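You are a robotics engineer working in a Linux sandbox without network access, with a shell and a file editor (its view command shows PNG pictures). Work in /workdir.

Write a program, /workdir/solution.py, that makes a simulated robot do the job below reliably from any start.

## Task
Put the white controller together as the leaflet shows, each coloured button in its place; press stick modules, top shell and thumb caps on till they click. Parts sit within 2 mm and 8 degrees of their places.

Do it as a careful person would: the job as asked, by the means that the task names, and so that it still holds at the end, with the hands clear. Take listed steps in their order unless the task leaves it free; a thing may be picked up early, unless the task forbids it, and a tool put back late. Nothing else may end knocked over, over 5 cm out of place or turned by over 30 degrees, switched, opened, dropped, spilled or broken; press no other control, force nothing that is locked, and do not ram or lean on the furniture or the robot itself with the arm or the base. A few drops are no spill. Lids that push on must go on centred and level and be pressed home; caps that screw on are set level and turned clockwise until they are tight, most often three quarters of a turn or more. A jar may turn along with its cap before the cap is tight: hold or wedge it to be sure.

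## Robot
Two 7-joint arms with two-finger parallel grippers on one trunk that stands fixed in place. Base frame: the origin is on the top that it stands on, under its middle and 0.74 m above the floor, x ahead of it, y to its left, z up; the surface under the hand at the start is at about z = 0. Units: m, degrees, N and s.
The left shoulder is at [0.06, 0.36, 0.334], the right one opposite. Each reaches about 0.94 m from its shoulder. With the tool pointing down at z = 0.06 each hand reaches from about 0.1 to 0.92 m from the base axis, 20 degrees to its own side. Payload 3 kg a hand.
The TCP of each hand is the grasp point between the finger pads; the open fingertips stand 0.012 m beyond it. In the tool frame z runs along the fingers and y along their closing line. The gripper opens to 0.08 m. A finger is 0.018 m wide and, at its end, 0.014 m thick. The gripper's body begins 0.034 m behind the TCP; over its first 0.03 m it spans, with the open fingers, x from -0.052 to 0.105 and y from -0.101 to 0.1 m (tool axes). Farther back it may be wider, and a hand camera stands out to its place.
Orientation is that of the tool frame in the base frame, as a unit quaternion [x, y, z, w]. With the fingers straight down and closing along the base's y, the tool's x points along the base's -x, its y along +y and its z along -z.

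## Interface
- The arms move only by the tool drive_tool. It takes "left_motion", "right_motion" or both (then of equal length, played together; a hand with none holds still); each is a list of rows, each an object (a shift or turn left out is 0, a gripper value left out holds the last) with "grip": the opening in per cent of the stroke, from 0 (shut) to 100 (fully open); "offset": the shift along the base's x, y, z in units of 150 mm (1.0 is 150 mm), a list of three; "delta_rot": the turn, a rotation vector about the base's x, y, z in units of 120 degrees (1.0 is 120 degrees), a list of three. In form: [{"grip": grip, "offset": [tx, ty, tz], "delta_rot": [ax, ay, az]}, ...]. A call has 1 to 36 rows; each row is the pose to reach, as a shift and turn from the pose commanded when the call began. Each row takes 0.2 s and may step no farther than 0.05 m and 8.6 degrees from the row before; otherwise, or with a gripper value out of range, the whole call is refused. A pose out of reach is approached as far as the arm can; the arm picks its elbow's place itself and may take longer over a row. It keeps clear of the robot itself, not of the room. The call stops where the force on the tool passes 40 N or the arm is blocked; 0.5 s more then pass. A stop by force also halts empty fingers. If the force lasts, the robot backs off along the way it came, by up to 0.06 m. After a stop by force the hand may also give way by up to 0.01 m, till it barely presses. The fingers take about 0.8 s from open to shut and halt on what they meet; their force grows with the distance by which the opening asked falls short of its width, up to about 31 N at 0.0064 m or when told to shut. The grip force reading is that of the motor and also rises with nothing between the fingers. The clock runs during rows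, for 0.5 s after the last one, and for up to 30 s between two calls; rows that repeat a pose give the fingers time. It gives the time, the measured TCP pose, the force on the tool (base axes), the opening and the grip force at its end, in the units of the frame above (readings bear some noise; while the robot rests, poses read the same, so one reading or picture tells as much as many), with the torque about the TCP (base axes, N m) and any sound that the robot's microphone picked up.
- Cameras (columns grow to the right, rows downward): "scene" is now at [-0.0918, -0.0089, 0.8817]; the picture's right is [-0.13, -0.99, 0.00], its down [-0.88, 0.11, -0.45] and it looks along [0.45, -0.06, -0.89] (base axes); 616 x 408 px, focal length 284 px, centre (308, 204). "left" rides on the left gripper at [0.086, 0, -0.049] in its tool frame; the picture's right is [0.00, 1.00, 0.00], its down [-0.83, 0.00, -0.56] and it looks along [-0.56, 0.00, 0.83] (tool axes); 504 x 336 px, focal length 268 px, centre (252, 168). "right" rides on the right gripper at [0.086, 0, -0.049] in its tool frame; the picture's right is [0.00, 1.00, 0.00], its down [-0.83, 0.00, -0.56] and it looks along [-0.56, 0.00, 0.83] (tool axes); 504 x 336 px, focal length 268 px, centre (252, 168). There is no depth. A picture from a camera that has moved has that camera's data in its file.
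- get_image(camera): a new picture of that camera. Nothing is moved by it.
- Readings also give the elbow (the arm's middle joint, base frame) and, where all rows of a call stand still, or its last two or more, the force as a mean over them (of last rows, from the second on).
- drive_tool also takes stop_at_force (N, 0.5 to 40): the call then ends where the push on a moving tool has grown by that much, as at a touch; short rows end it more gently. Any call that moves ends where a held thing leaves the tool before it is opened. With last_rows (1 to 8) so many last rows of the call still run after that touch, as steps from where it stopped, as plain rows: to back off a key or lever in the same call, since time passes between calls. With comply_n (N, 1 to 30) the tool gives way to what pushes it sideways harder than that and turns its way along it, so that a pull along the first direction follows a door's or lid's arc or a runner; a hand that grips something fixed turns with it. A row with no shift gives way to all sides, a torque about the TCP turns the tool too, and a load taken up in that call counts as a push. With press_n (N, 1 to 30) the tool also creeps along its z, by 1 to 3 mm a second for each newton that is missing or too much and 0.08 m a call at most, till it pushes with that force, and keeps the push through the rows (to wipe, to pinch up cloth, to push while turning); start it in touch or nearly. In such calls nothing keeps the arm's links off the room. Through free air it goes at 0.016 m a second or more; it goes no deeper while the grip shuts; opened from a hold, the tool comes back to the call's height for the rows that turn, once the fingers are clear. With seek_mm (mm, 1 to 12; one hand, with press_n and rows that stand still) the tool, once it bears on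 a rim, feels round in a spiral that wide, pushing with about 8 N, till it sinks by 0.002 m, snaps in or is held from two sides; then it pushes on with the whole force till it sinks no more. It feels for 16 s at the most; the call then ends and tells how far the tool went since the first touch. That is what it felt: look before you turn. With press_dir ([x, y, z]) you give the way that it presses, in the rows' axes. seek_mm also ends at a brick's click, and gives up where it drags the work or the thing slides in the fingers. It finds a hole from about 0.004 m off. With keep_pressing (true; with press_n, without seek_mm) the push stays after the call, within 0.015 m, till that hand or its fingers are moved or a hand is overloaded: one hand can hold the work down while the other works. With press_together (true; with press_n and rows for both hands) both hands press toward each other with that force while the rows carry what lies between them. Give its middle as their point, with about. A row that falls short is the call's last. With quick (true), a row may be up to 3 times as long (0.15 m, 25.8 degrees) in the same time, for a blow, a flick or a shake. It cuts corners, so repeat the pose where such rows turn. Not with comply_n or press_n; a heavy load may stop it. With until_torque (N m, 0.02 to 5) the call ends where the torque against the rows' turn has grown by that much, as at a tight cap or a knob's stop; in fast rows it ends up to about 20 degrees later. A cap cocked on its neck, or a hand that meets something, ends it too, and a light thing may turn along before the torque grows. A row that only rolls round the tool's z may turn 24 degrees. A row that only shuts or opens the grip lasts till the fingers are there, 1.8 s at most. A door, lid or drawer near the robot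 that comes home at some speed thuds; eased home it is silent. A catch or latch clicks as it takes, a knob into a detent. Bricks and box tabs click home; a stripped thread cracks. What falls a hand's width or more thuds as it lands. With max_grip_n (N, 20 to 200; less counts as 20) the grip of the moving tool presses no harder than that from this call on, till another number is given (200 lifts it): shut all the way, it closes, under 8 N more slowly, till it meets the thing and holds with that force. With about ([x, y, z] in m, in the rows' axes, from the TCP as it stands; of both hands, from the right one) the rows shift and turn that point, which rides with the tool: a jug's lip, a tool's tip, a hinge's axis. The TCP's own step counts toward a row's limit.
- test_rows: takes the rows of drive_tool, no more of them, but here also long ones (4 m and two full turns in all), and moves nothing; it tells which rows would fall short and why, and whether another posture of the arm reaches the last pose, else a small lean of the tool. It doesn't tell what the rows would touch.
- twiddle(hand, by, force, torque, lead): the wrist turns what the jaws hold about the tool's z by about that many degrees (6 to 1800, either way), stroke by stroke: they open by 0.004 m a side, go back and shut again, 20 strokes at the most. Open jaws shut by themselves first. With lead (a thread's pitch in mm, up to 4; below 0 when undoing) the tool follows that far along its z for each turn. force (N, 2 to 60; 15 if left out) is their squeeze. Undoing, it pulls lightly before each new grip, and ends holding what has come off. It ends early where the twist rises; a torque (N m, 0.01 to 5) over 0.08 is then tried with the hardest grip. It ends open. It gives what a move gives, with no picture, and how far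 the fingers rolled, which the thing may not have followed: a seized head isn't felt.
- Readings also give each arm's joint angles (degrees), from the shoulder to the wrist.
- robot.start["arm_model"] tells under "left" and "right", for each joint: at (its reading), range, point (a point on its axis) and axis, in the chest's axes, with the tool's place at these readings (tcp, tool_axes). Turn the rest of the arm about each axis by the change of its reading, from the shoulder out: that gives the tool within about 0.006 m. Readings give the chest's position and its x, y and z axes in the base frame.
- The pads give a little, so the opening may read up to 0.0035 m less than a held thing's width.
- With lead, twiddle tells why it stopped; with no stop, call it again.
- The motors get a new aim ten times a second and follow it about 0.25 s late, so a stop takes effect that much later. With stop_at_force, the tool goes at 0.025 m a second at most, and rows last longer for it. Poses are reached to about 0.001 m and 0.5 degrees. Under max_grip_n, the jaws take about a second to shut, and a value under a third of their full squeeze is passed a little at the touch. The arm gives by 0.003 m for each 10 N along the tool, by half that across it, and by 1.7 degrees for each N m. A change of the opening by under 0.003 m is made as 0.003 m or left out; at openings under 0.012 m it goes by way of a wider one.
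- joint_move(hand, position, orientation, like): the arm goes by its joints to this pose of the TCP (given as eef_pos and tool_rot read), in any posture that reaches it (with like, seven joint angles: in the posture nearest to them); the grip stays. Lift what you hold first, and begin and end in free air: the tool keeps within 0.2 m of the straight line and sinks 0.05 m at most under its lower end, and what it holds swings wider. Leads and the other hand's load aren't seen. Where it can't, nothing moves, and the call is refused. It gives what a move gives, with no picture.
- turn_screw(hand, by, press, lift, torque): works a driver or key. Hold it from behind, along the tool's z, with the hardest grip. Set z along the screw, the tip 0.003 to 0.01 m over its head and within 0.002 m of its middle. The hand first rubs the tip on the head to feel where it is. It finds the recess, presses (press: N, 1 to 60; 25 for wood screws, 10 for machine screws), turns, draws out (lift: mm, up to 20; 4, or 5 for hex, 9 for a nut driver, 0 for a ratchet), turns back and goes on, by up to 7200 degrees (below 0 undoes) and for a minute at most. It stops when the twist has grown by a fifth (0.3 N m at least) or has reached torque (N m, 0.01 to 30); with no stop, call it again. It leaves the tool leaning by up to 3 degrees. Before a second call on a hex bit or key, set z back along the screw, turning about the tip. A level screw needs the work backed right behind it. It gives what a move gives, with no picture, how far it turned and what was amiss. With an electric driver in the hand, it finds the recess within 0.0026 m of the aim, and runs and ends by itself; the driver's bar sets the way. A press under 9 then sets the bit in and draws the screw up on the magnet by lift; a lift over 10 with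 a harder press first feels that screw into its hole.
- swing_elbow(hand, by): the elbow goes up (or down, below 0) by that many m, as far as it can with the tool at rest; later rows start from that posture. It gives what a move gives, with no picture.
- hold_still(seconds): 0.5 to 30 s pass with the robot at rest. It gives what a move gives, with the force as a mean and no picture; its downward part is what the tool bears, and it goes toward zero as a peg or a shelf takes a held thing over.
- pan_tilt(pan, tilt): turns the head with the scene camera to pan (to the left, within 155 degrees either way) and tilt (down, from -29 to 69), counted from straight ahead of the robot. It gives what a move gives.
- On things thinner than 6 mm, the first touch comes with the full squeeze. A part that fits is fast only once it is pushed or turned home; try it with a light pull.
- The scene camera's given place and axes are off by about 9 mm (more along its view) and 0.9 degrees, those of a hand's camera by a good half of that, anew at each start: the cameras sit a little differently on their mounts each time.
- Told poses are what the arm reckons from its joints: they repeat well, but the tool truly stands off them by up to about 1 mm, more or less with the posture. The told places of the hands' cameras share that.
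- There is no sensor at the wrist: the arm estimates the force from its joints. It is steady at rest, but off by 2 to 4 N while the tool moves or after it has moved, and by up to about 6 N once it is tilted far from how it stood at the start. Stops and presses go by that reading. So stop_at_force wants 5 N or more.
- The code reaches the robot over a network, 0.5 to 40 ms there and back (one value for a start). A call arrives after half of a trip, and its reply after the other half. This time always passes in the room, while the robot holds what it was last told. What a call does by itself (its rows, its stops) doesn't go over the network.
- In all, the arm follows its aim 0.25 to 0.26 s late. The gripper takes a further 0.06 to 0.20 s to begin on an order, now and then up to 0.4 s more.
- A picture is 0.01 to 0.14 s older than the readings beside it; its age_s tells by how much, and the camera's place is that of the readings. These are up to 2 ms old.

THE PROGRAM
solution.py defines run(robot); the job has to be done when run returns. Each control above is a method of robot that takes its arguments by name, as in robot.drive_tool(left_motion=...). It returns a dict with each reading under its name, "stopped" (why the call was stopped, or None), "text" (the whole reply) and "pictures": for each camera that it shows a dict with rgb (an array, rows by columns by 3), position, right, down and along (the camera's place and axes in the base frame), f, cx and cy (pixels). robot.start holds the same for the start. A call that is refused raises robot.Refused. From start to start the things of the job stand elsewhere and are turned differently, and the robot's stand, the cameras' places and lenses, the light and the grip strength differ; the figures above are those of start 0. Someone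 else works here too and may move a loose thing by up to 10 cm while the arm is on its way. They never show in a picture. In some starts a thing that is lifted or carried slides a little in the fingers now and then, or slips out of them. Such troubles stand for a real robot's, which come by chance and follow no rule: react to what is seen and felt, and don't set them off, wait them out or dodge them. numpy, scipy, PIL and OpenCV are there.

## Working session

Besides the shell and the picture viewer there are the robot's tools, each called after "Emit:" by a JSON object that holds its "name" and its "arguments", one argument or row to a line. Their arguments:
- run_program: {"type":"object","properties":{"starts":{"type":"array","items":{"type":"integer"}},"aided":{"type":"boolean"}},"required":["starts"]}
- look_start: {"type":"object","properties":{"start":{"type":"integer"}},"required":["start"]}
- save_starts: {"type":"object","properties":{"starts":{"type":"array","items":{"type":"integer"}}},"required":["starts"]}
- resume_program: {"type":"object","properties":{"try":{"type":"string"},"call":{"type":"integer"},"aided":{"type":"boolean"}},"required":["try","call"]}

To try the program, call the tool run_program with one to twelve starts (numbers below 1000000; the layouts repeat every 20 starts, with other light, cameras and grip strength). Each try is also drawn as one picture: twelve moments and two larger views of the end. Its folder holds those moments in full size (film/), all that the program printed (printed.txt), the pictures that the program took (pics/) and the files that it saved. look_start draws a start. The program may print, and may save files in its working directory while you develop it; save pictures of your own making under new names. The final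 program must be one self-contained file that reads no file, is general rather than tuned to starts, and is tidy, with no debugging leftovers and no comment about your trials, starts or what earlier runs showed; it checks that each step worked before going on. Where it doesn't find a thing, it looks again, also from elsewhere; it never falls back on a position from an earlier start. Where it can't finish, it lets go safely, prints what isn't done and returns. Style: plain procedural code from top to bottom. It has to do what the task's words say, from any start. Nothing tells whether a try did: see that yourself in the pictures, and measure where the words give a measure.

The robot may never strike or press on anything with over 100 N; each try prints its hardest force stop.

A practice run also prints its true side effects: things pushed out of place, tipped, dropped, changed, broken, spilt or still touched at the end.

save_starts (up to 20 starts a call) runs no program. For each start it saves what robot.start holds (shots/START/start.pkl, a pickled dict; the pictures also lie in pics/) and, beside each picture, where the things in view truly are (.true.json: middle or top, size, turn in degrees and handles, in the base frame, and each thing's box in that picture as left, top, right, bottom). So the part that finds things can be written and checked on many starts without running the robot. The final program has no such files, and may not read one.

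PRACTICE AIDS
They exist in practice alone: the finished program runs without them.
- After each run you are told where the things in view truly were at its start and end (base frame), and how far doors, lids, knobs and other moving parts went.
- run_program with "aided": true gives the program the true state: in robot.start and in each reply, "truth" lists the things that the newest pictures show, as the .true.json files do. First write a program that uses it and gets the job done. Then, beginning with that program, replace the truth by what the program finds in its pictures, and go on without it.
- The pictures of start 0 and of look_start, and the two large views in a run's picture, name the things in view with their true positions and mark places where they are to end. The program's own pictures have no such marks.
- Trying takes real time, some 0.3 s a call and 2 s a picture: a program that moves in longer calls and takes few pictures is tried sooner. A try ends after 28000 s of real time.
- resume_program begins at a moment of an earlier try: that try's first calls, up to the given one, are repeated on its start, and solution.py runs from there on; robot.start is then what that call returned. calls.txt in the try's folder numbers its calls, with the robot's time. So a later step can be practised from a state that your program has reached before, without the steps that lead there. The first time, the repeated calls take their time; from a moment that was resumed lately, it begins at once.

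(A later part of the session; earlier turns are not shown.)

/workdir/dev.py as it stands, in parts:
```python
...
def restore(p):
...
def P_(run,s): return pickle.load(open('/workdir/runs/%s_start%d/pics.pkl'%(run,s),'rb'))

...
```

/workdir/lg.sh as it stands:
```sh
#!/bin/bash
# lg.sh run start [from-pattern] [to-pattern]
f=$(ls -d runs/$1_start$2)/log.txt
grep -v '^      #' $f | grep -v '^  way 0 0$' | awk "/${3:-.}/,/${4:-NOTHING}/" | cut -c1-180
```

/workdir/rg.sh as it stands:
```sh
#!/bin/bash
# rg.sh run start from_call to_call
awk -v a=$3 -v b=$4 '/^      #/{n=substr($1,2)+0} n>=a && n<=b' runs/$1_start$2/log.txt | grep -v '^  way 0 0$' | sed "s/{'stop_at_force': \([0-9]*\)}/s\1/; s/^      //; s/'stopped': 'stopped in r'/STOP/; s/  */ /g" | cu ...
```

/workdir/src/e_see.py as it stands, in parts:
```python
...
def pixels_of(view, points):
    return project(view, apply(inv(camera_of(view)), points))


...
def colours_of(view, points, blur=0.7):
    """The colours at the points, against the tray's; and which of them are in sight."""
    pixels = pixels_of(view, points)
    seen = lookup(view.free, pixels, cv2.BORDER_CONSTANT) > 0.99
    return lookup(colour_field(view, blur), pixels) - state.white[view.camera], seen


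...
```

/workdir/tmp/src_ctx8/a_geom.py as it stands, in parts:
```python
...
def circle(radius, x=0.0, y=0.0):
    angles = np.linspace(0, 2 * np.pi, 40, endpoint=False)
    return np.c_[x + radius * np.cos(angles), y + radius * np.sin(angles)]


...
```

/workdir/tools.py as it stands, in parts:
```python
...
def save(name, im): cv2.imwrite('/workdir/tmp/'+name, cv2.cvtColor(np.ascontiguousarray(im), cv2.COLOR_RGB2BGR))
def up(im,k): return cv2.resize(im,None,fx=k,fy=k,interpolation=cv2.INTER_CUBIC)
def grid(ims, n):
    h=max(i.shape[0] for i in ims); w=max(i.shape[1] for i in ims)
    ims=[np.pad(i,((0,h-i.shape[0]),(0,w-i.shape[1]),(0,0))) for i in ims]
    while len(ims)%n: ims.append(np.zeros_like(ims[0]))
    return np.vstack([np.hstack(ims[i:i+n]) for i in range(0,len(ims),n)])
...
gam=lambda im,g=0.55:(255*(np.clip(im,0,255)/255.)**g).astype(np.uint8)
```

```bash
cd /workdir && cat src/c_fit.py; cat t25.py; cat v.py
```

```text
# ---------------------------------------------------------------- fitting shapes to pictures

def project(view, points):
    """Pixels of points given in the camera's frame."""
    return points[..., :2] / np.maximum(points[..., 2:], 1.0) * view.focal + view.centre


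def camera_of(view):
    return view.told @ state.mount[view.camera]


def lookup(image, pixels, border=cv2.BORDER_REPLICATE):
    pixels = np.asarray(pixels, np.float32)
    if pixels.ndim == 2:
        return lookup(image, pixels[:, None], border)[:, 0]
    return cv2.remap(image, pixels, None, cv2.INTER_LINEAR, borderMode=border)


def hidden(shape, points, eye, reach=24.0):
    """Which of the points the shape hides from the eye; all in the shape's frame."""
    steps = np.r_[np.arange(0.8, 5, 0.6), np.arange(5, 24, 1.0), np.arange(24, reach, 1.8)]
    rays = points[:, None] + unit(eye - points)[:, None] * steps[:, None]
    cells = np.clip(np.round((rays - shape.corner) / VOXEL).astype(int), 0, np.array(shape.grid.shape[::-1]) - 1)
    return shape.grid[cells[..., 2], cells[..., 1], cells[..., 0]].any(1)


def visible_edges(shape, to_camera, view, others=(), count=2000):
    """Indices, pixels and picture normals of the edge samples in sight; the other things may hide some."""
    eye = inv(to_camera)[:3, 3]
    rays = eye - shape.points
    first, second = (shape.first * rays).sum(1) > 0, (shape.second * rays).sum(1) > 0
    index = np.flatnonzero((first != second) | (shape.sharp & first))
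    index = index[::len(index) // (2 * count) + 1]
    index = index[~hidden(shape, shape.points[index], eye)]
    for other in others:
        to_other = inv(view.told @ other.held if other is state.load else other.pose) @ camera_of(view)
        index = index[~hidden(other.kind.shape, apply(to_other @ to_camera, shape.points[index]), to_other[:3, 3], 130.0)]
    if not len(index):
        return index, np.zeros((0, 2)), np.zeros((0, 2))
    points = apply(to_camera, shape.points[index])
    pixels = project(view, points)
    along = project(view, points + 0.5 * shape.tangents[index] @ to_camera[:3, :3].T) - pixels
    keep = (lookup(view.free, pixels, cv2.BORDER_CONSTANT) > 0.99) & (points[:, 2] > 20)
    keep &= norm(along, axis=1) > 0.15 * view.focal / points[:, 2]
    return index[keep], pixels[keep], unit(along[keep])[:, ::-1] * [1, -1]


def find_edges(view, pixels, normals, reach):
    """For each pixel, how far along its normal the likeliest edge lies, and how clear it is (0 to 1)."""
    steps = np.arange(-reach - 1, reach + 1.01, 0.5)
    spots = pixels[:, None] + normals[:, None] * steps[:, None]
    along = normals[:, None, ::-1] * [1, -1]
    profile = sum(lookup(view.tones, spots + shift * along) for shift in (-1, 0, 1)) / 3
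    slope = norm(profile[:, 2:] - profile[:, :-2], axis=2)
    before, here, after = slope[:, :-2], slope[:, 1:-1], slope[:, 2:]
    steps = steps[2:-2]
    clear = here ** 2 / (here ** 2 + view.noise ** 2) * ((here >= before) & (here > after))
    best = np.argmax(clear * np.sqrt(here) * np.exp(-(steps / reach) ** 2 * 1.5), 1)
    pick = np.arange(len(pixels)), best
    fraction = (before[pick] - after[pick]) / np.minimum(before[pick] - 2 * here[pick] + after[pick], -1e-6) / 4
    return steps[best] + np.clip(fraction, -0.25, 0.25), clear[pick]


def robust_step(slopes, offsets, clears, scales, values, spread):
    """The change of the parameters that best takes up the offsets, paying less and less heed to those far off."""
    step = np.zeros(len(spread))
    for scale in scales:
        weights = clears / (1 + ((offsets - slopes @ step) / scale) ** 2) ** 2
        normal = slopes.T @ (slopes * weights[:, None]) + np.diag(spread ** -2)
        step = np.linalg.solve(normal, slopes.T @ (weights * offsets) - values / spread ** 2)
    return step


def fit_edges(shape, views, placed, spread, reaches=(5, 3, 2, 2, 1.5), others=(), start=None):
    """The parameters that lay the shape's edges on those in the views, and the share of edges matched; for that, each
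    view may shift a little. placed(parameters, view) is the shape's pose in that camera; spread is how far each
    parameter is likely to go."""
    spread = np.asarray(spread, float)
    values = np.zeros(len(spread)) if start is None else np.array(start, float)
    loose, sights = np.flatnonzero(spread > 0), []
    for reach in reaches:
        sights = []
        for view in views:
            index, pixels, normals = visible_edges(shape, placed(values, view), view, others)
            if len(index) >= 5:
                moved = [project(view, apply(placed(values + 0.01 * np.eye(len(spread))[k], view), shape.points[index]))
                         for k in loose]
                slopes = np.stack([((other - pixels) * normals).sum(1) / 0.01 for other in moved], 1)
                sights.append((slopes, *find_edges(view, pixels, normals, reach), normals))
        if not sights:
            return values, 0.0
        slopes, offsets, clears, _ = map(np.concatenate, zip(*sights))
        step = robust_step(slopes, offsets, clears, reach * np.array([1, 0.6, 0.4, 0.3]), values[loose], spread[loose])
        values[loose] += step
    shares = []
    for slopes, offsets, clears, normals in sights:
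        left = offsets - slopes @ step
        left -= normals @ robust_step(normals, left, clears, (1.5, 0.9, 0.6), np.zeros(2), np.full(2, 0.7))
        shares.append(clears ** 3 * np.exp(-(left / 0.9) ** 2))
    return values, float(np.concatenate(shares).mean())


def fit_pose(shape, views, pose, spread, reaches=(5, 3, 2, 2, 1.5), others=()):
    """The pose refined within the spread (three shifts, three turns, base axes), and the share of edges matched.
    The other things may hide parts of it."""
    def placed(values, view):
        return inv(camera_of(view)) @ nudged(pose, values, shape.middle)

    values, match = fit_edges(shape, views, placed, spread, reaches, others)
    return nudged(pose, values, shape.middle), match


def edge_field(view, blur):
    """The picture's edges as doubled-angle unit vectors, blurred by so many pixels."""
    if blur not in view.fields:
        gy, gx = np.gradient(view.tones, axis=(0, 1))
        power = (gx ** 2 + gy ** 2).sum(2)
        around = cv2.GaussianBlur(power, (0, 0), 2.0)
        weight = view.free / (0.5 * power + 0.5 * around + view.noise ** 2)
        field = np.dstack([(gx ** 2 - gy ** 2).sum(2) * weight, (2 * gx * gy).sum(2) * weight])
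        view.fields[blur] = cv2.GaussianBlur(field, (0, 0), blur)
    return view.fields[blur]


def scan(shape, views, poses, radius, step=1.0, count=120, others=()):
    """Slide each pose over the table within the radius; gives (score, pose) of each one's best place, best first."""
    line = np.arange(-int(radius / step), int(radius / step) + 1) * step
    shifts = np.array([(x, y) for x in line for y in line if np.hypot(x, y) <= radius], np.float32)
    found = []
    for pose in poses:
        scores = np.zeros(len(shifts))
        for view in views:
            to_camera = inv(camera_of(view))
            index, pixels, normals = visible_edges(shape, to_camera @ pose, view, others, count)
            if len(index) < 5:
                continue
            points = apply(to_camera @ pose, shape.points[index]).astype(np.float32)
            moved = project(view, points + (shifts @ to_camera[:3, :2].T.astype(np.float32))[:, None])
            blur = max(0.5, round(step * view.focal / points[:, 2].mean()) * 0.5)
            doubled = np.c_[normals[:, 0] ** 2 - normals[:, 1] ** 2, 2 * normals[:, 0] * normals[:, 1]]
            seen = lookup(edge_field(view, blur), moved, cv2.BORDER_CONSTANT)
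            scores += seen.reshape(len(shifts), -1) @ doubled.ravel().astype(np.float32) / len(index) / len(views)
        found.append((scores.max(), flat(*shifts[scores.argmax()]) @ pose))
    return sorted(found, key=lambda item: -item[0])


def fit_mount(hand, shape, views, pose):
    """Find how the hand's camera sits from views of one part; gives the part's pose and the share of edges matched."""
    def placed(values, view):
        return inv(view.told @ CAMERA @ frame(values[6:9], values[9:])) @ nudged(pose, values, shape.middle)

    def misses(values):
        offsets = [project(view, apply(placed(values, view), marks)) - seen for view, seen in zip(views, targets)]
        return np.r_[np.ravel(offsets), values / spread]

    marks, values = shape.points[::60], np.zeros(12)
    spread = np.array([8, 8, 6, 0.2, 0.2, 3, 4, 4, 6, 0.7, 0.7, 0.7])
    state.mount[hand] = CAMERA
    for radius, heights in ((18, (-9, -6, -3, 0, 3, 6, 9)), (4, (-2, 0, 2))):
        guess, targets = nudged(pose, values, shape.middle), []
        for view in views:
            tries = [nudged(guess, [0, 0, z, 0, 0, yaw], shape.middle) for z in heights for yaw in (-1.5, 0, 1.5)]
            single = fit_pose(shape, [view], scan(shape, [view], tries, radius)[0][1], [2, 2, 2, 0.2, 0.2, 1], (3, 2, 1.5))[0]
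            targets.append(project(view, apply(inv(camera_of(view)) @ single, marks)))
        start = least_squares(misses, values, loss='cauchy').x
        values, match = fit_edges(shape, views, placed, spread, (3, 2, 2, 1.5), start=start)
        state.mount[hand] = CAMERA @ frame(values[6:9], values[9:])
    return nudged(pose, values, shape.middle), match
from dev import *
import sys, dev
run,s=sys.argv[1],int(sys.argv[2]); P=P_(run,s); C=[p for p in P if p['name']=='close']
for k in map(int,sys.argv[3:]):
    V=[restore(p) for p in C[3*k:3*k+3]]; seat=open_seats()[0]; kind=seat.kind
    state.things=[t for t in state.things if t.seated or t.kind is not kind]
    t0=time.time(); f=find_stray(kind,V); f.seated=False; state.things.append(f)
    T=min([t for p in C[3*k:3*k+3] for t in p['truth'] if NAMES.get(t['name'],t['name'])==kind.name],key=lambda t:norm(1000*np.array(t['centre'])-middle_of(f)),default=None)
    print(k,C[3*k]['call'],kind.name,middle_of(f),'tilt %.0f score %.2f'%(tilt_of(f.pose),f.score),'stray',is_stray(f),'truth',T and (T['centre'],T['tilt']),'%.0fs'%(time.time()-t0))
    t0=time.time(); plan=choose_plan(seat); print('   plan',plan and (plan.hand,tool_numbers(plan.hand,plan.tool),plan.gap),'%.0fs'%(time.time()-t0)); d=plan_drag(f); print('   drag',d and (d[0],tool_numbers(*d[:2]),d[2]))
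from dev import *
import sys
def show(items,name,n=3,k=2,g=0.7):
    ims=[]
    for p in items:
        v=restore(p); im=up(gam(v.rgb,g),k).copy()
        if OV:
          for t in state.things:
            pose=v.told@t.held if t is state.load else t.pose
            i,px,_=visible_edges(t.kind.shape,inv(camera_of(v))@pose,v)
            for u,w in px[::2]: cv2.circle(im,(int(round((u+.5)*k-.5)),int(round((w+.5)*k-.5))),0,(255,0,0),-1)
        im=np.ascontiguousarray(im[::-1,::-1]); cv2.putText(im,'%s #%d'%(p['name'],p['call']),(5,20),0,0.6,(255,255,0),2); ims.append(im)
    save(name,grid(ims,n))
OV=True
if __name__=='__main__':
    run,k=sys.argv[1],float(sys.argv[2]); items=[]
    for a in sys.argv[3:]:
        if a=='-': OV=False; continue
        s,c=a.split(':'); P=P_(run,int(s)); items+=[min(P,key=lambda p:abs(p['call']-int(x))) for x in c.split(',')]
    show(items,'v.png',2 if k>1.3 else 3,k)
```

```bash
cd /workdir && cat > t40.py <<'E'
from dev import *
P=P_('031',58)
S=[p for p in P if p['name']=='survey' and p['read']['t']<867][-5:]
ims=[]
for p in S:
    v=restore(p); 
    if colours_of(v,np.array([[160.,188,15]]))[1][0]:
        px=pixels_of(v,np.array([[160.,188,15]]))[0]; im=up(gam(v.rgb,0.7),2).copy(); cv2.circle(im,tuple((px*2).astype(int).tolist()),30,(255,0,0),1); ims.append(im[::-1,::-1].copy()); print(p['call'])
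save('v.png',grid(ims,2))
E
python t40.py
```

```text
Traceback (most recent call last):
  File "/workdir/t40.py", line 9, in <module>
    save('v.png',grid(ims,2))
                 ~~~~^^^^^^^
  File "/workdir/tools.py", line 7, in grid
    h=max(i.shape[0] for i in ims); w=max(i.shape[1] for i in ims)
ValueError: max() iterable argument is empty
```

View /workdir/tmp/v.png

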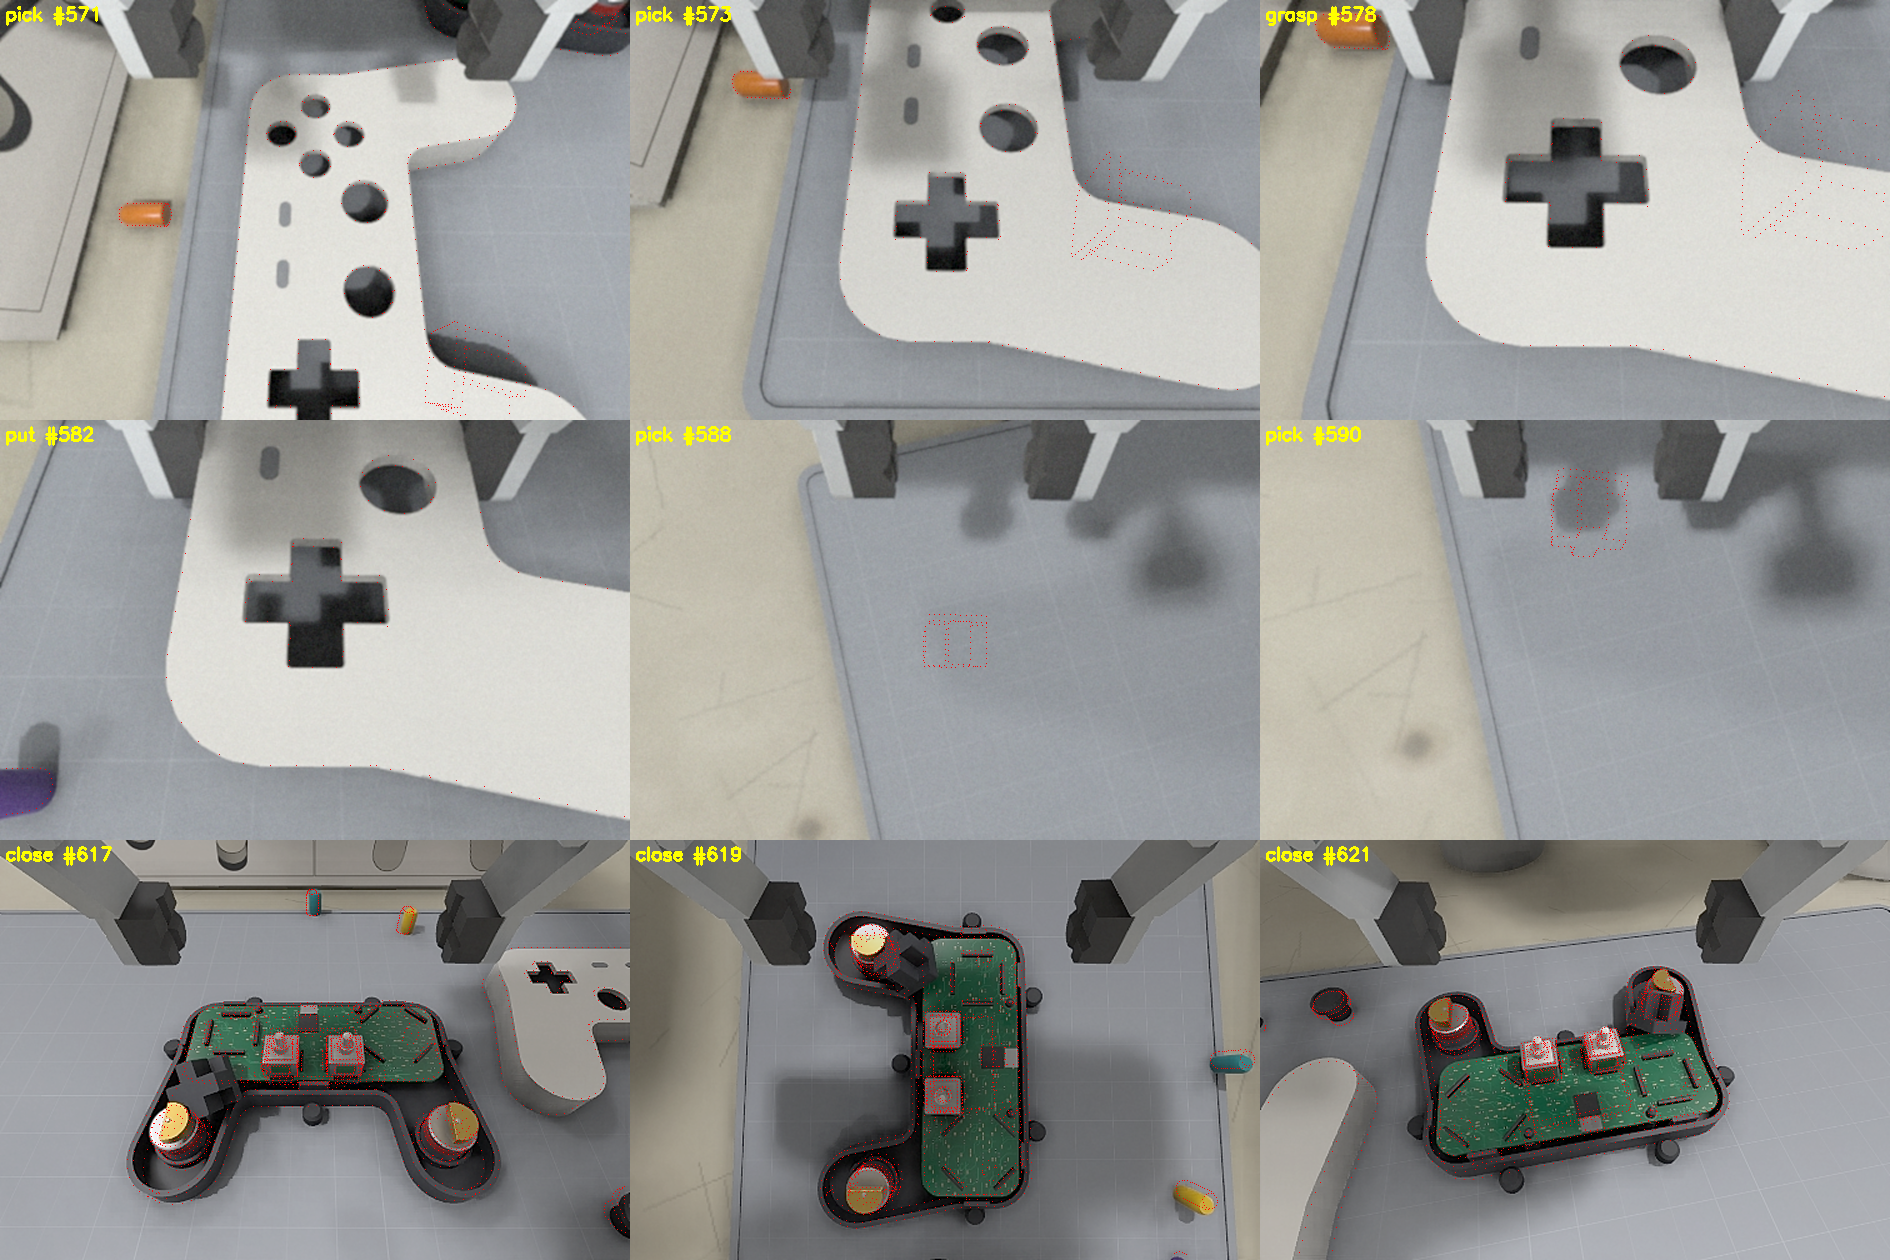

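```bash
cd /workdir && cat > t40.py <<'E'
from dev import *
P=P_('031',58)
S=[p for p in P if p['name']=='survey' and p['read']['t']<867][-5:]
ims=[]
for p in S:
    v=restore(p); 
    px=pixels_of(v,np.array([[160.,188,15]]))[0]; print(p['call'],p['cam'],px,colours_of(v,np.array([[160.,188,15]]))[1])
    if p['cam']=='left':
        im=up(gam(v.rgb,0.7),2).copy(); cv2.circle(im,tuple((px*2).astype(int).tolist()),30,(255,0,0),1); ims.append(im[::-1,::-1].copy())
save('v.png',grid(ims,2))
E
python t40.py
```

```text
386 right [479.15 660.7 ] [False]
390 right [483.97 558.  ] [False]
394 right [489.31 449.83] [False]
401 left [ -4.69 134.06] [False]
405 left [-13.63 -16.75] [False]
```

View /workdir/tmp/v.png

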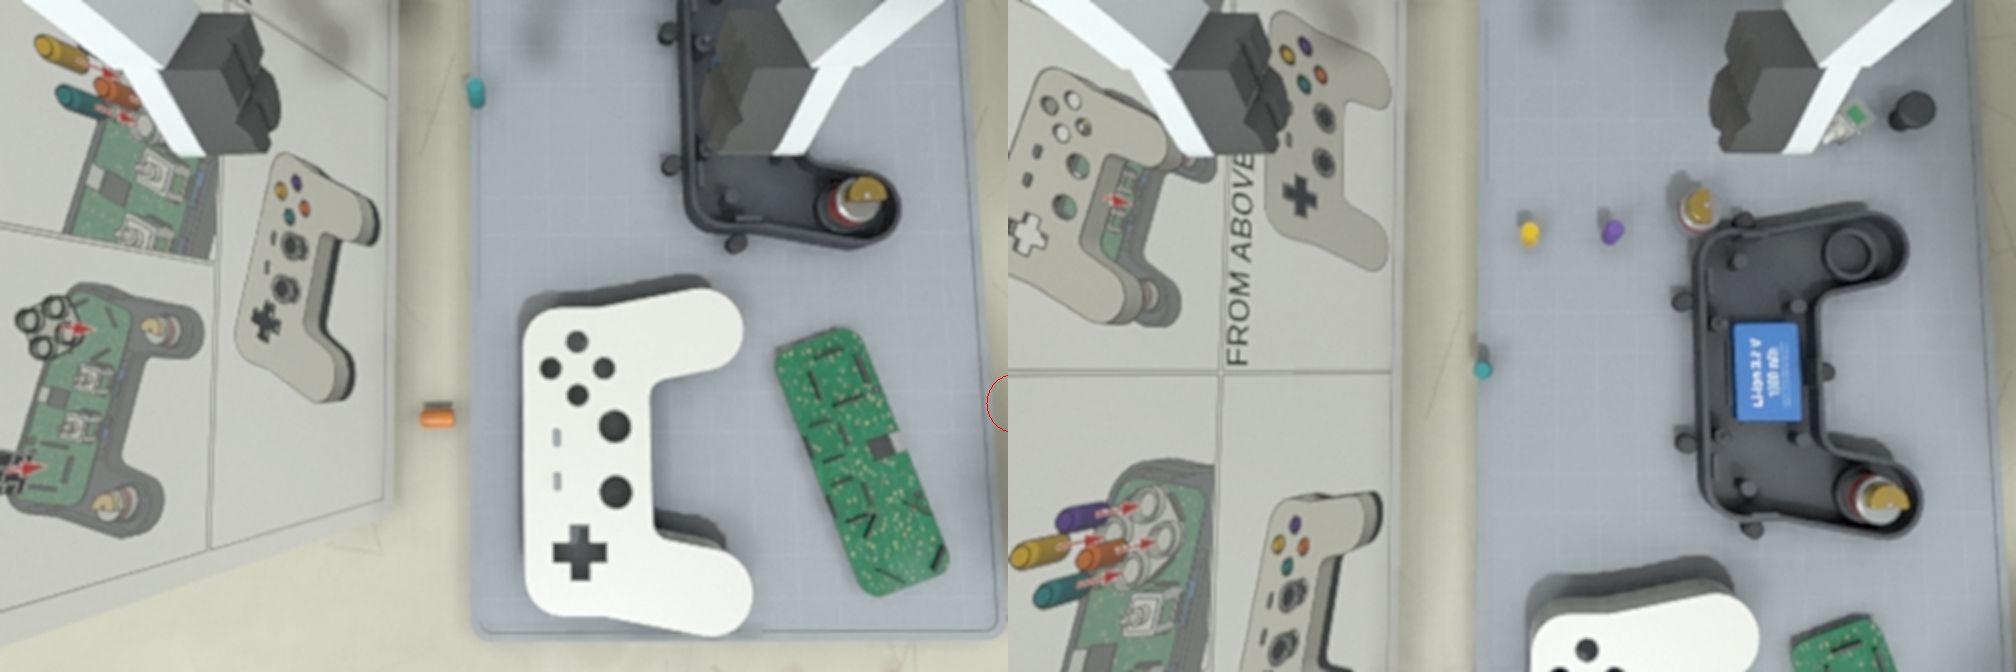

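```bash
cd /workdir && cat drops.py exp/drop.py; ls runs | sed 's/_start.*//' | sort | uniq -c | tail -16 | tr '\n' ' '; echo; for r in 019 020 021 022 023 024 025 026 027 028 030 031; do for d in runs/${r}_start*; do [ -f $d/log.txt ] && grep -q "  LOST" $d/log.txt && echo $d $(awk '/^STEP/{s=$2$3} /^  LOST/{printf "%s ", s}' $d/log.txt) $(grep -c "stray" $d/log.txt); done; done 2>/dev/null
```

```text
import sys,glob,re
for d in sorted(glob.glob('runs/%s_start*'%sys.argv[1]),key=lambda d:int(d.split('start')[1])):
    if len(sys.argv)>2 and d.split('start')[1] not in sys.argv[2:]: continue
    out=[];on=False;call=''
    for l in open(d+'/log.txt'):
        w=l.split()
        if l.startswith('      #'): call=w[0]; continue
        if l.startswith('STEP'):
            if on: out.append('OK\n')
            on=False; step=l[5:].split(' t=')[0]
        elif w[0]=='DROP': on=True; out.append('  '+' '.join(w[1:])+' '+call+':')
        elif w[0]=='LOST' and not on: on=True; out.append('  REAL '+step+' '+call+':')
        elif on:
            if w[0]=='stray': out.append('S(t%s %s)'%(w[-3],w[-1]))
            elif w[0]=='seen': out.append('seen(t%s %s)'%(w[-5].split('.')[0],w[-1]))
            elif w[0] in('DRAG','LOST','SLID','STUCK'): out.append(w[0]+(call if w[0]=='DRAG' else ''))
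            elif w[0]=='GRASP': out.append('miss'+call)
            elif w[0]=='taken': out.append('take'+call)
            elif w[0]=='put': out.append('put')
            elif w[0]=='NO': out.append('noplan')
            elif w[0]=='LIES': out.append('liesin')
            elif w[0]=='CHECK': out.append('check')
    print(d[5:]); print('',' '.join(out))
_insert = insert
def insert(plan, seat):
    if not hasattr(state, 'rng'): state.rng = np.random.default_rng(int(abs(state.base[1, 3] * 1e6)) % 1000003)
    if not getattr(seat, 'dropped', False):
        seat.dropped = True
        if state.rng.random() < 0.25:
            hand = plan.hand
            near = frame((0, 0, seat.kind.entry + 12)) @ seat_pose(seat) @ plan.turn @ inv(plan.thing.held)
            a = state.rng.random() * 6.28; r, z = [(0, 0), (12, 12), (25, 20), (40, 28)][state.rng.integers(4)]
            if travel(hand, frame((r * np.cos(a), r * np.sin(a), z)) @ near):
                log('  DROP', seat.kind.name, r, z)
                drive(hand, [state.aim[hand]] * 3, plan.width + 4); drive(hand, [state.aim[hand]] * 3, squeeze_for(plan.width))
                return False
    return _insert(plan, seat)
      1 016       1 017       4 018      12 019       1 020       1 021       1 022       1 023       4 024      12 025       2 026       1 027      12 028      12 029       1 030      12 031 
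runs/019_start0 boardt=229 0
runs/019_start10 boardt=328 boardt=328 boardt=328 0
runs/025_start20 capt=925 0
runs/025_start26 modulet=310 0
runs/026_start1 batteryt=82 11
runs/026_start8 boardt=218 9
runs/028_start0 motort=208 purplebutton 1
runs/028_start12 batteryt=83 capt=980 capt=1155 5
runs/028_start13 batteryt=86 motort=448 boardt=711 modulet=904 directionpad purplebutton 4
runs/028_start14 motort=133 motort=382 boardt=613 boardt=613 9
runs/028_start15 motort=142 motort=515 3
runs/028_start16 capt=857 12
runs/028_start17 boardt=217 boardt=217 buttonpad buttonpad yellowbutton purplebutton 11
runs/028_start2 motort=142 capt=734 9
runs/028_start3 batteryt=85 11
runs/028_start4 boardt=285 directionpad orangebutton capt=1512 5
runs/028_start5 yellowbutton 0
runs/028_start6 capt=733 1
runs/031_start46 modulet=388 0
runs/031_start58 batteryt=89 motort=655 14
```

```bash
cd /workdir && python drops.py 029 2>&1 | cut -c1-200 | head -90
```

```text
029_start1
   direction pad 12 12 #321: LOST S(t1 0.59) seen(t1 0.61) take#364 put seen(t0 0.62) take#413 check OK
   button pad 25 20 #441: LOST S(t150 0.53) seen(t146 0.66) take#484 put seen(t0 0.68) take#533 check OK
   teal button 0 0 #563: LOST S(t3 0.58) liesin check OK
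   cap 25 20 #716: LOST seen(t70 0.61) seen(t0 0.72) take#768 OK

029_start7
   battery 0 0 #80: LOST S(t0 0.84) liesin check OK
   module 40 28 #248: LOST S(t2 0.45) seen(t2 0.51) take#291 put seen(t0 0.54) take#344 OK
   direction pad 0 0 #389: LOST S(t2 0.46) liesin check OK
   teal button 12 12 #467: LOST S(t121 0.70) seen(t124 0.57) take#513 put seen(t95 0.61) take#564 put seen(t96 0.63) take#584 put seen(t89 0.59) take#600 put seen(t0 0.57) take#617 LOST seen(t0 0.70) 
   purple button 40 28 #713: LOST seen(t0 0.60) take#756 check OK
   orange button 0 0 #781: LOST S(t3 0.53) liesin check OK
   REAL top shell #840: S(t9 0.13) S(t7 0.61) seen(t7 0.64) take#884 put seen(t0 0.84) take#931 OK

029_start8
   direction pad 25 20 #248: LOST seen(t179 0.44) take#293 put seen(t89 0.56) seen(t88 0.47) take#319 put seen(t0 0.63) take#337 check OK
   cap 25 20 #543: LOST seen(t73 0.63) take#586 put seen(t0 0.63) take#606
029_start9
   battery 40 28 #80: LOST S(t32 0.78) noplan S(t32 0.80) noplan DRAG#147 S(t20 0.80) seen(t20 0.74) take#192 put seen(t0 0.86) take#209 check OK
   REAL motor #235: S(t73 0.55) seen(t74 0.49) take#282 put seen(t0 0.63) take#331 check OK
   REAL motor #358: seen(t0 0.56) take#399 check OK
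   board 40 28 #430: LOST S(t34 0.29) S(t33 0.44) noplan S(t33 0.58) noplan DRAG#497 S(t9 0.65) noplan DRAG#532 noplan DRAG#569 seen(t0 0.56) take#614 check OK
   orange button 40 28 #811: LOST S(t82 0.67) seen(t83 0.29) take#857 put seen(t91 0.66) take#874 put seen(t90 0.77) take#892 put seen(t0 0.69) take#909 check OK
   cap 0 0 #1068: LOST S(t0 0.70) liesin check OK

029_start10
   motor 40 28 #168: LOST seen(t0 0.57) take#215 check OK
   REAL board #396: seen(t0 0.47) take#442 check OK
   module 40 28 #513: LOST S(t90 0.50) noplan S(t89 0.55) noplan DRAG#578 S(t94 0.23) S(t61 0.33) S(t85 0.19) noplan S(t89 0.57) noplan DRAG#646 S(t92 0.31) noplan noplan DRAG#714 S(t114 0.30) noplan 
   teal button 12 12 #892: LOST seen(t90 0.51) take#938 put seen(t89 0.53) take#983 put seen(t89 0.70) take#999 put seen(t0 0.70) take#1016 check OK
   purple button 40 28 #1073: LOST seen(t0 0.71) take#1116 check OK
   orange button 25 20 #1142: LOST seen(t89 0.57) take#1185 put seen(t92 0.62) take#1205 put seen(t89 0.61) take#1224 put seen(t91 0.62) take#1245 put seen(t89 0.69) take#1265 put seen(t90 0.66) take#

029_start11
   battery 40 28 #80: LOST S(t25 0.72) seen(t24 0.75) take#128 put seen(t0 0.73) take#180 check OK
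   cap 0 0 #602: LOST S(t1 0.66) liesin check OK

029_start18
   board 40 28 #176: LOST S(t34 0.09) S(t34 0.34) S(t34 0.50) noplan S(t33 0.54) noplan DRAG#241 noplan DRAG#276 noplan DRAG#311 noplan DRAG#346 seen(t0 0.41) take#390 check OK
   direction pad 25 20 #503: LOST S(t76 0.38) noplan S(t147 0.28) S(t154 0.28) S(t120 0.33) seen(t0 0.75) take#577 put seen(t91 0.09) S(t155 0.36) noplan S(t147 0.27) S(t65 0.30) S(t122 0.31) seen(t91
029_start19
   battery 0 0 #141: LOST S(t0 0.76) liesin check OK

029_start22
   battery 25 20 #82: LOST S(t2 0.70) seen(t0 0.72) take#125 put seen(t0 0.82) take#174 check OK
   motor 40 28 #202: LOST S(t90 0.60) seen(t89 0.51) take#250 put seen(t0 0.61) take#301 check OK
   motor 40 28 #330: LOST S(t92 0.60) noplan S(t92 0.63) noplan DRAG#397 S(t92 0.61) noplan DRAG#432 S(t92 0.63) noplan DRAG#469 S(t92 0.62) noplan DRAG#504 S(t92 0.65) noplan DRAG#541 S(t93 0.61) see
   direction pad 12 12 #713: LOST S(t0 0.58) seen(t1 0.60) take#758 put seen(t0 0.65) take#810 check OK
   top shell 0 0 #975: LOST S(t0 0.77) liesin check OK

029_start23
   motor 12 12 #103: LOST S(t0 0.58) seen(t0 0.55) take#146 put S(t24 0.29) S(t19 0.37) S(t18 0.24) seen(t0 0.59) take#197 check OK
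   motor 25 20 #226: LOST S(t29 0.20) S(t18 0.20) S(t122 0.25) seen(t88 0.53) take#277 put S(t119 0.19) S(t73 0.18) S(t122 0.25) seen(t0 0.23) S(t124 0.36) noplan S(t121 0.19) S(t23 0.25) S(t123 0.28)
029_start35
   motor 25 20 #106: LOST S(t0 0.60) seen(t0 0.62) take#149 put seen(t0 0.65) take#202 check OK
   motor 0 0 #232: LOST S(t2 0.58) liesin check OK
   board 40 28 #287: LOST S(t15 0.66) seen(t15 0.48) take#336 put seen(t0 0.53) take#388 LOST seen(t0 0.36) take#438 check OK
   module 25 20 #508: LOST S(t116 0.40) noplan S(t34 0.34) noplan DRAG#573 S(t114 0.39) noplan DRAG#610 S(t93 0.39) noplan DRAG#645 S(t116 0.39) noplan DRAG#682 S(t114 0.30) S(t87 0.39) seen(t17 0.21)
029_start36
   motor 0 0 #105: LOST S(t2 0.56) liesin check seen(t0 0.59) take#152 put S(t25 0.24) S(t30 0.30) S(t41 0.20) seen(t0 0.56) take#201 check OK
   module 25 20 #314: LOST seen(t0 0.63) take#357 OK
```

```bash
cd /workdir && for a in "22 397" "22 432" "18 241" "10 578" "10 646"; do set -- $a; ./rg.sh 029 $1 $2 $(($2+6)) 150 | grep -v way | tail -n +2 | head -7; echo; done; for s in 22 18 10 36 35; do echo == $s; ./lg.sh 029 $s | grep "stray\|DRAG" | cut -c1-110 | head -24; done
```

```text
 assembly 0.69 [ 0.13 -0.45 -0.17] -0.55
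 stray motor [285.86 4.54 16.74] tilt 92 score 0.63
 found top shell [397.42 210.18 16.31] tilt 0 score 0.79
 found board [273.24 210.49 10.21] tilt 0 score 0.67
 found cap [258.07 -98.3 14.36] tilt 0 score 0.64
 found direction pad [ 418.37 -295.18 9.36] tilt 0 score 0.60
 found cap [ 257.45 -148.14 14.36] tilt 0 score 0.63

 assembly 0.67 [ 0.01 0.3 -0.01] 0.06
 stray motor [286.38 5.9 16.91] tilt 92 score 0.61
 found top shell [397.21 209.94 16.31] tilt 0 score 0.79
 found board [273.13 210.14 10.21] tilt 0 score 0.71
 found purple button [393.9 -70.89 15.66] tilt 0 score 0.80
 found button pad [ 485.73 -228.05 9.33] tilt 16 score 0.58
 found cap [ 257.75 -149.67 14.36] tilt 0 score 0.63

 assembly 0.62 [ 0.02 -0.24 0.29] -0.86
 stray board [320.2 2.29 20.19] tilt 33 score 0.54
 found top shell [347.3 210.29 15.77] tilt 0 score 0.69
 found button pad [ 397.02 -229.93 9.77] tilt 0 score 0.63
 found cap [ 208.25 -147.83 13.82] tilt 0 score 0.67
 found purple button [395.35 -73.07 15.12] tilt 0 score 0.76
 found direction pad [ 273.9 -242.57 13.03] tilt 29 score 0.58

 assembly 0.73 [ 0.14 -0.23 0.25] 0.07
 carrier board 0.68 [-0.09 -0.11 0.09] 0.06
 stray module [290.27 10.28 15.35] tilt 89 score 0.55
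 found top shell [396.88 210.13 16.28] tilt 0 score 0.85
 found button pad [ 449.17 -279.1 3.23] tilt 0 score 0.64
 found teal button [ 472.31 -128.58 15.63] tilt 0 score 0.77
 found purple button [467.59 207.97 15.63] tilt 0 score 0.75

 assembly 0.74 [0.15 0.13 0.33] 0.07
 carrier board 0.68 [-0.16 0.06 0.07] 0.11
 stray module [288.21 10.95 15.1 ] tilt 89 score 0.57
 found top shell [396.82 210.09 16.28] tilt 0 score 0.84
 found teal button [ 472. -129.01 15.63] tilt 0 score 0.81
 found purple button [467.47 208.07 15.63] tilt 0 score 0.81
 found direction pad [ 374.04 -324.37 9.33] tilt 0 score 0.64

== 22
  stray battery [337.7    5.82  17.36] tilt 2 score 0.70
  stray motor [327.97  84.75  20.11] tilt 90 score 0.60
  stray motor [286.23   4.47  16.86] tilt 92 score 0.60
  stray motor [285.86   4.54  16.74] tilt 92 score 0.63
  DRAG [285.86   4.54  39.21   0.     0.     0.   180.  ] [-16.46  22.65]
  stray motor [286.38   5.9   16.91] tilt 92 score 0.61
  DRAG [ 286.38    5.9    39.35    0.      0.      0.   -180.  ] [-16.46  22.65]
  stray motor [286.17   6.82  16.75] tilt 92 score 0.63
  DRAG [286.17   6.82  39.21   0.     0.     0.   180.  ] [-16.46  22.65]
  stray motor [287.12  10.52  16.94] tilt 92 score 0.62
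  DRAG [ 287.12   10.52   39.4     0.      0.      0.   -180.  ] [-16.46  22.65]
  stray motor [285.33  11.8   16.43] tilt 92 score 0.65
  DRAG [285.33  11.8   38.86   0.     0.     0.   180.  ] [-12.71  24.95]
  stray motor [286.81  19.31  16.81] tilt 93 score 0.61
  stray direction pad [330.74  75.94  34.75] tilt 0 score 0.58
  stray top shell [315.55  29.95  31.02] tilt 0 score 0.77
== 18
  stray board [297.48  30.99  28.9 ] tilt 34 score 0.09
  stray board [322.19   2.68  18.13] tilt 34 score 0.34
  stray board [320.71   3.77  20.18] tilt 34 score 0.50
  stray board [320.2    2.29  20.19] tilt 33 score 0.54
  DRAG [320.2    2.29  44.1    0.     0.     0.   180.  ] [27.66 -4.38]
  DRAG [ 344.53    3.14   24.22    0.      0.      0.   -150.  ] [19.8 19.8]
  DRAG [351.58   8.48  24.22   0.     0.     0.   180.  ] [12.71 24.95]
  DRAG [ 356.84   18.27   24.22    0.      0.      0.   -180.  ] [16.46 22.65]
  stray direction pad [232.2   82.96  10.67] tilt 76 score 0.38
  stray direction pad [251.96  84.2   19.  ] tilt 147 score 0.28
  stray direction pad [252.29  79.86  19.35] tilt 154 score 0.28
  stray direction pad [246.66  71.46  20.07] tilt 120 score 0.33
  stray direction pad [253.31  81.2   19.37] tilt 155 score 0.36
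  stray direction pad [251.85  84.31  18.98] tilt 147 score 0.27
  stray direction pad [251.02 -24.72   9.14] tilt 65 score 0.30
  stray direction pad [246.26  71.42  19.82] tilt 122 score 0.31
  stray direction pad [293.91 -47.15  15.82] tilt 66 score 0.36
  DRAG [296.38 -37.54  38.27   0.     0.     0.    90.  ] [ 22.65 -16.46]
  stray direction pad [257.51  88.54  23.91] tilt 150 score 0.31
  DRAG [257.51  88.54  51.23   0.     0.     0.   120.  ] [ 4.38 27.66]
  stray direction pad [260.21  86.05  24.65] tilt 154 score 0.30
  stray direction pad [242.6   80.62   7.32] tilt 78 score 0.36
  stray direction pad [260.2   86.07  24.23] tilt 155 score 0.29
  stray direction pad [259.62  85.79  23.69] tilt 155 score 0.34
== 10
  stray module [290.55  10.47  14.83] tilt 90 score 0.50
  stray module [290.27  10.28  15.35] tilt 89 score 0.55
  DRAG [ 290.27   10.28   35.6     0.      0.      0.   -180.  ] [-16.46  22.65]
  stray module [349.2   37.98  13.14] tilt 94 score 0.23
  stray module [376.98 126.6   15.66] tilt 61 score 0.33
  stray module [376.04   8.44  13.1 ] tilt 85 score 0.19
  stray module [288.21  10.95  15.1 ] tilt 89 score 0.57
  DRAG [ 288.21   10.95   35.37    0.      0.      0.   -180.  ] [-16.46  22.65]
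  stray module [351.13  38.2   13.96] tilt 92 score 0.31
  DRAG [ 279.25   13.02   35.52    0.      0.      0.   -180.  ] [-8.65 26.63]
  stray module [358.02  30.62  15.49] tilt 114 score 0.30
  DRAG [358.02  30.62  40.03   0.     0.     0.   180.  ] [28.  0.]
  stray module [282.32  18.26  15.05] tilt 89 score 0.55
== 36
  stray motor [290.06  88.9   22.45] tilt 2 score 0.56
  stray motor [407.77 -15.78  57.47] tilt 25 score 0.24
  stray motor [290.02  90.34   7.15] tilt 30 score 0.30
  stray motor [362.81 129.51  12.1 ] tilt 41 score 0.20
  stray module [285.95  57.98  14.9 ] tilt 92 score 0.44
  DRAG [285.95  57.98  36.69   0.     0.     0.   180.  ] [-26.63  -8.65]
  DRAG [ 286.29   56.12   35.6     0.      0.      0.   -180.  ] [-26.63  -8.65]
  stray module [287.86  57.28  14.67] tilt 93 score 0.41
  DRAG [287.86  57.28  35.59   0.     0.     0.   180.  ] [-26.63  -8.65]
  stray module [351.37  37.81  20.47] tilt 93 score 0.33
  DRAG [ 351.37   37.81   43.56    0.      0.      0.   -180.  ] [28.  0.]
  stray module [358.28  29.96  15.63] tilt 117 score 0.35
  DRAG [358.28  29.96  40.57   0.     0.     0.   180.  ] [28.  0.]
  DRAG [ 287.04   56.33   35.22    0.      0.      0.   -180.  ] [-26.63  -8.65]
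  stray module [286.81  56.64  14.82] tilt 90 score 0.49
  DRAG [286.81  56.64  34.96   0.     0.     0.   180.  ] [-26.63  -8.65]
  stray module [351.59  37.67  19.72] tilt 96 score 0.30
  stray module [317.96  43.79  43.5 ] tilt 85 score 0.36
  stray module [292.83 -61.05  14.4 ] tilt 104 score 0.24
  stray module [357.94  30.4   15.51] tilt 117 score 0.33
  DRAG [357.94  30.4   40.35   0.     0.     0.   180.  ] [28.  0.]
  DRAG [ 287.01   56.47   36.01    0.      0.      0.   -180.  ] [-26.63  -8.65]
  stray module [358.18  30.46  15.43] tilt 118 score 0.34
== 35
  stray motor [315.54  87.48  21.99] tilt 0 score 0.60
  stray motor [289.38 -29.07  22.45] tilt 2 score 0.58
  stray board [315.96  61.39  28.37] tilt 15 score 0.66
  stray module [358.02  29.78  15.85] tilt 116 score 0.40
  stray module [304.15 -15.43  25.36] tilt 34 score 0.34
  DRAG [ 304.15  -15.43   47.49    0.      0.      0.   -150.  ] [-16.46  22.65]
  stray module [357.9   29.97  16.41] tilt 114 score 0.39
  DRAG [357.9   29.97  40.92   0.     0.     0.   180.  ] [28.  0.]
  stray module [352.9   37.58  19.13] tilt 93 score 0.39
  DRAG [ 352.9    37.58   41.89    0.      0.      0.   -180.  ] [28.  0.]
  stray module [358.93  29.78  16.5 ] tilt 116 score 0.39
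  DRAG [358.93  29.78  41.23   0.     0.     0.   180.  ] [28.  0.]
  stray module [371.83 112.94  26.32] tilt 114 score 0.30
  stray module [313.28  43.61  52.5 ] tilt 87 score 0.39
  stray module [380.41 136.1   18.64] tilt 58 score 0.36
  stray module [359.35  30.04  16.24] tilt 114 score 0.37
  DRAG [359.35  30.04  40.61   0.     0.     0.   180.  ] [28.  0.]
  stray module [353.05  37.65  19.21] tilt 92 score 0.39
  DRAG [ 353.05   37.65   41.9     0.      0.      0.   -180.  ] [28.  0.]
  stray module [359.17  29.98  16.51] tilt 116 score 0.39
  DRAG [359.17  29.98  41.37   0.     0.     0.   180.  ] [28.  0.]
  stray module [353.22  37.72  19.27] tilt 93 score 0.39
```

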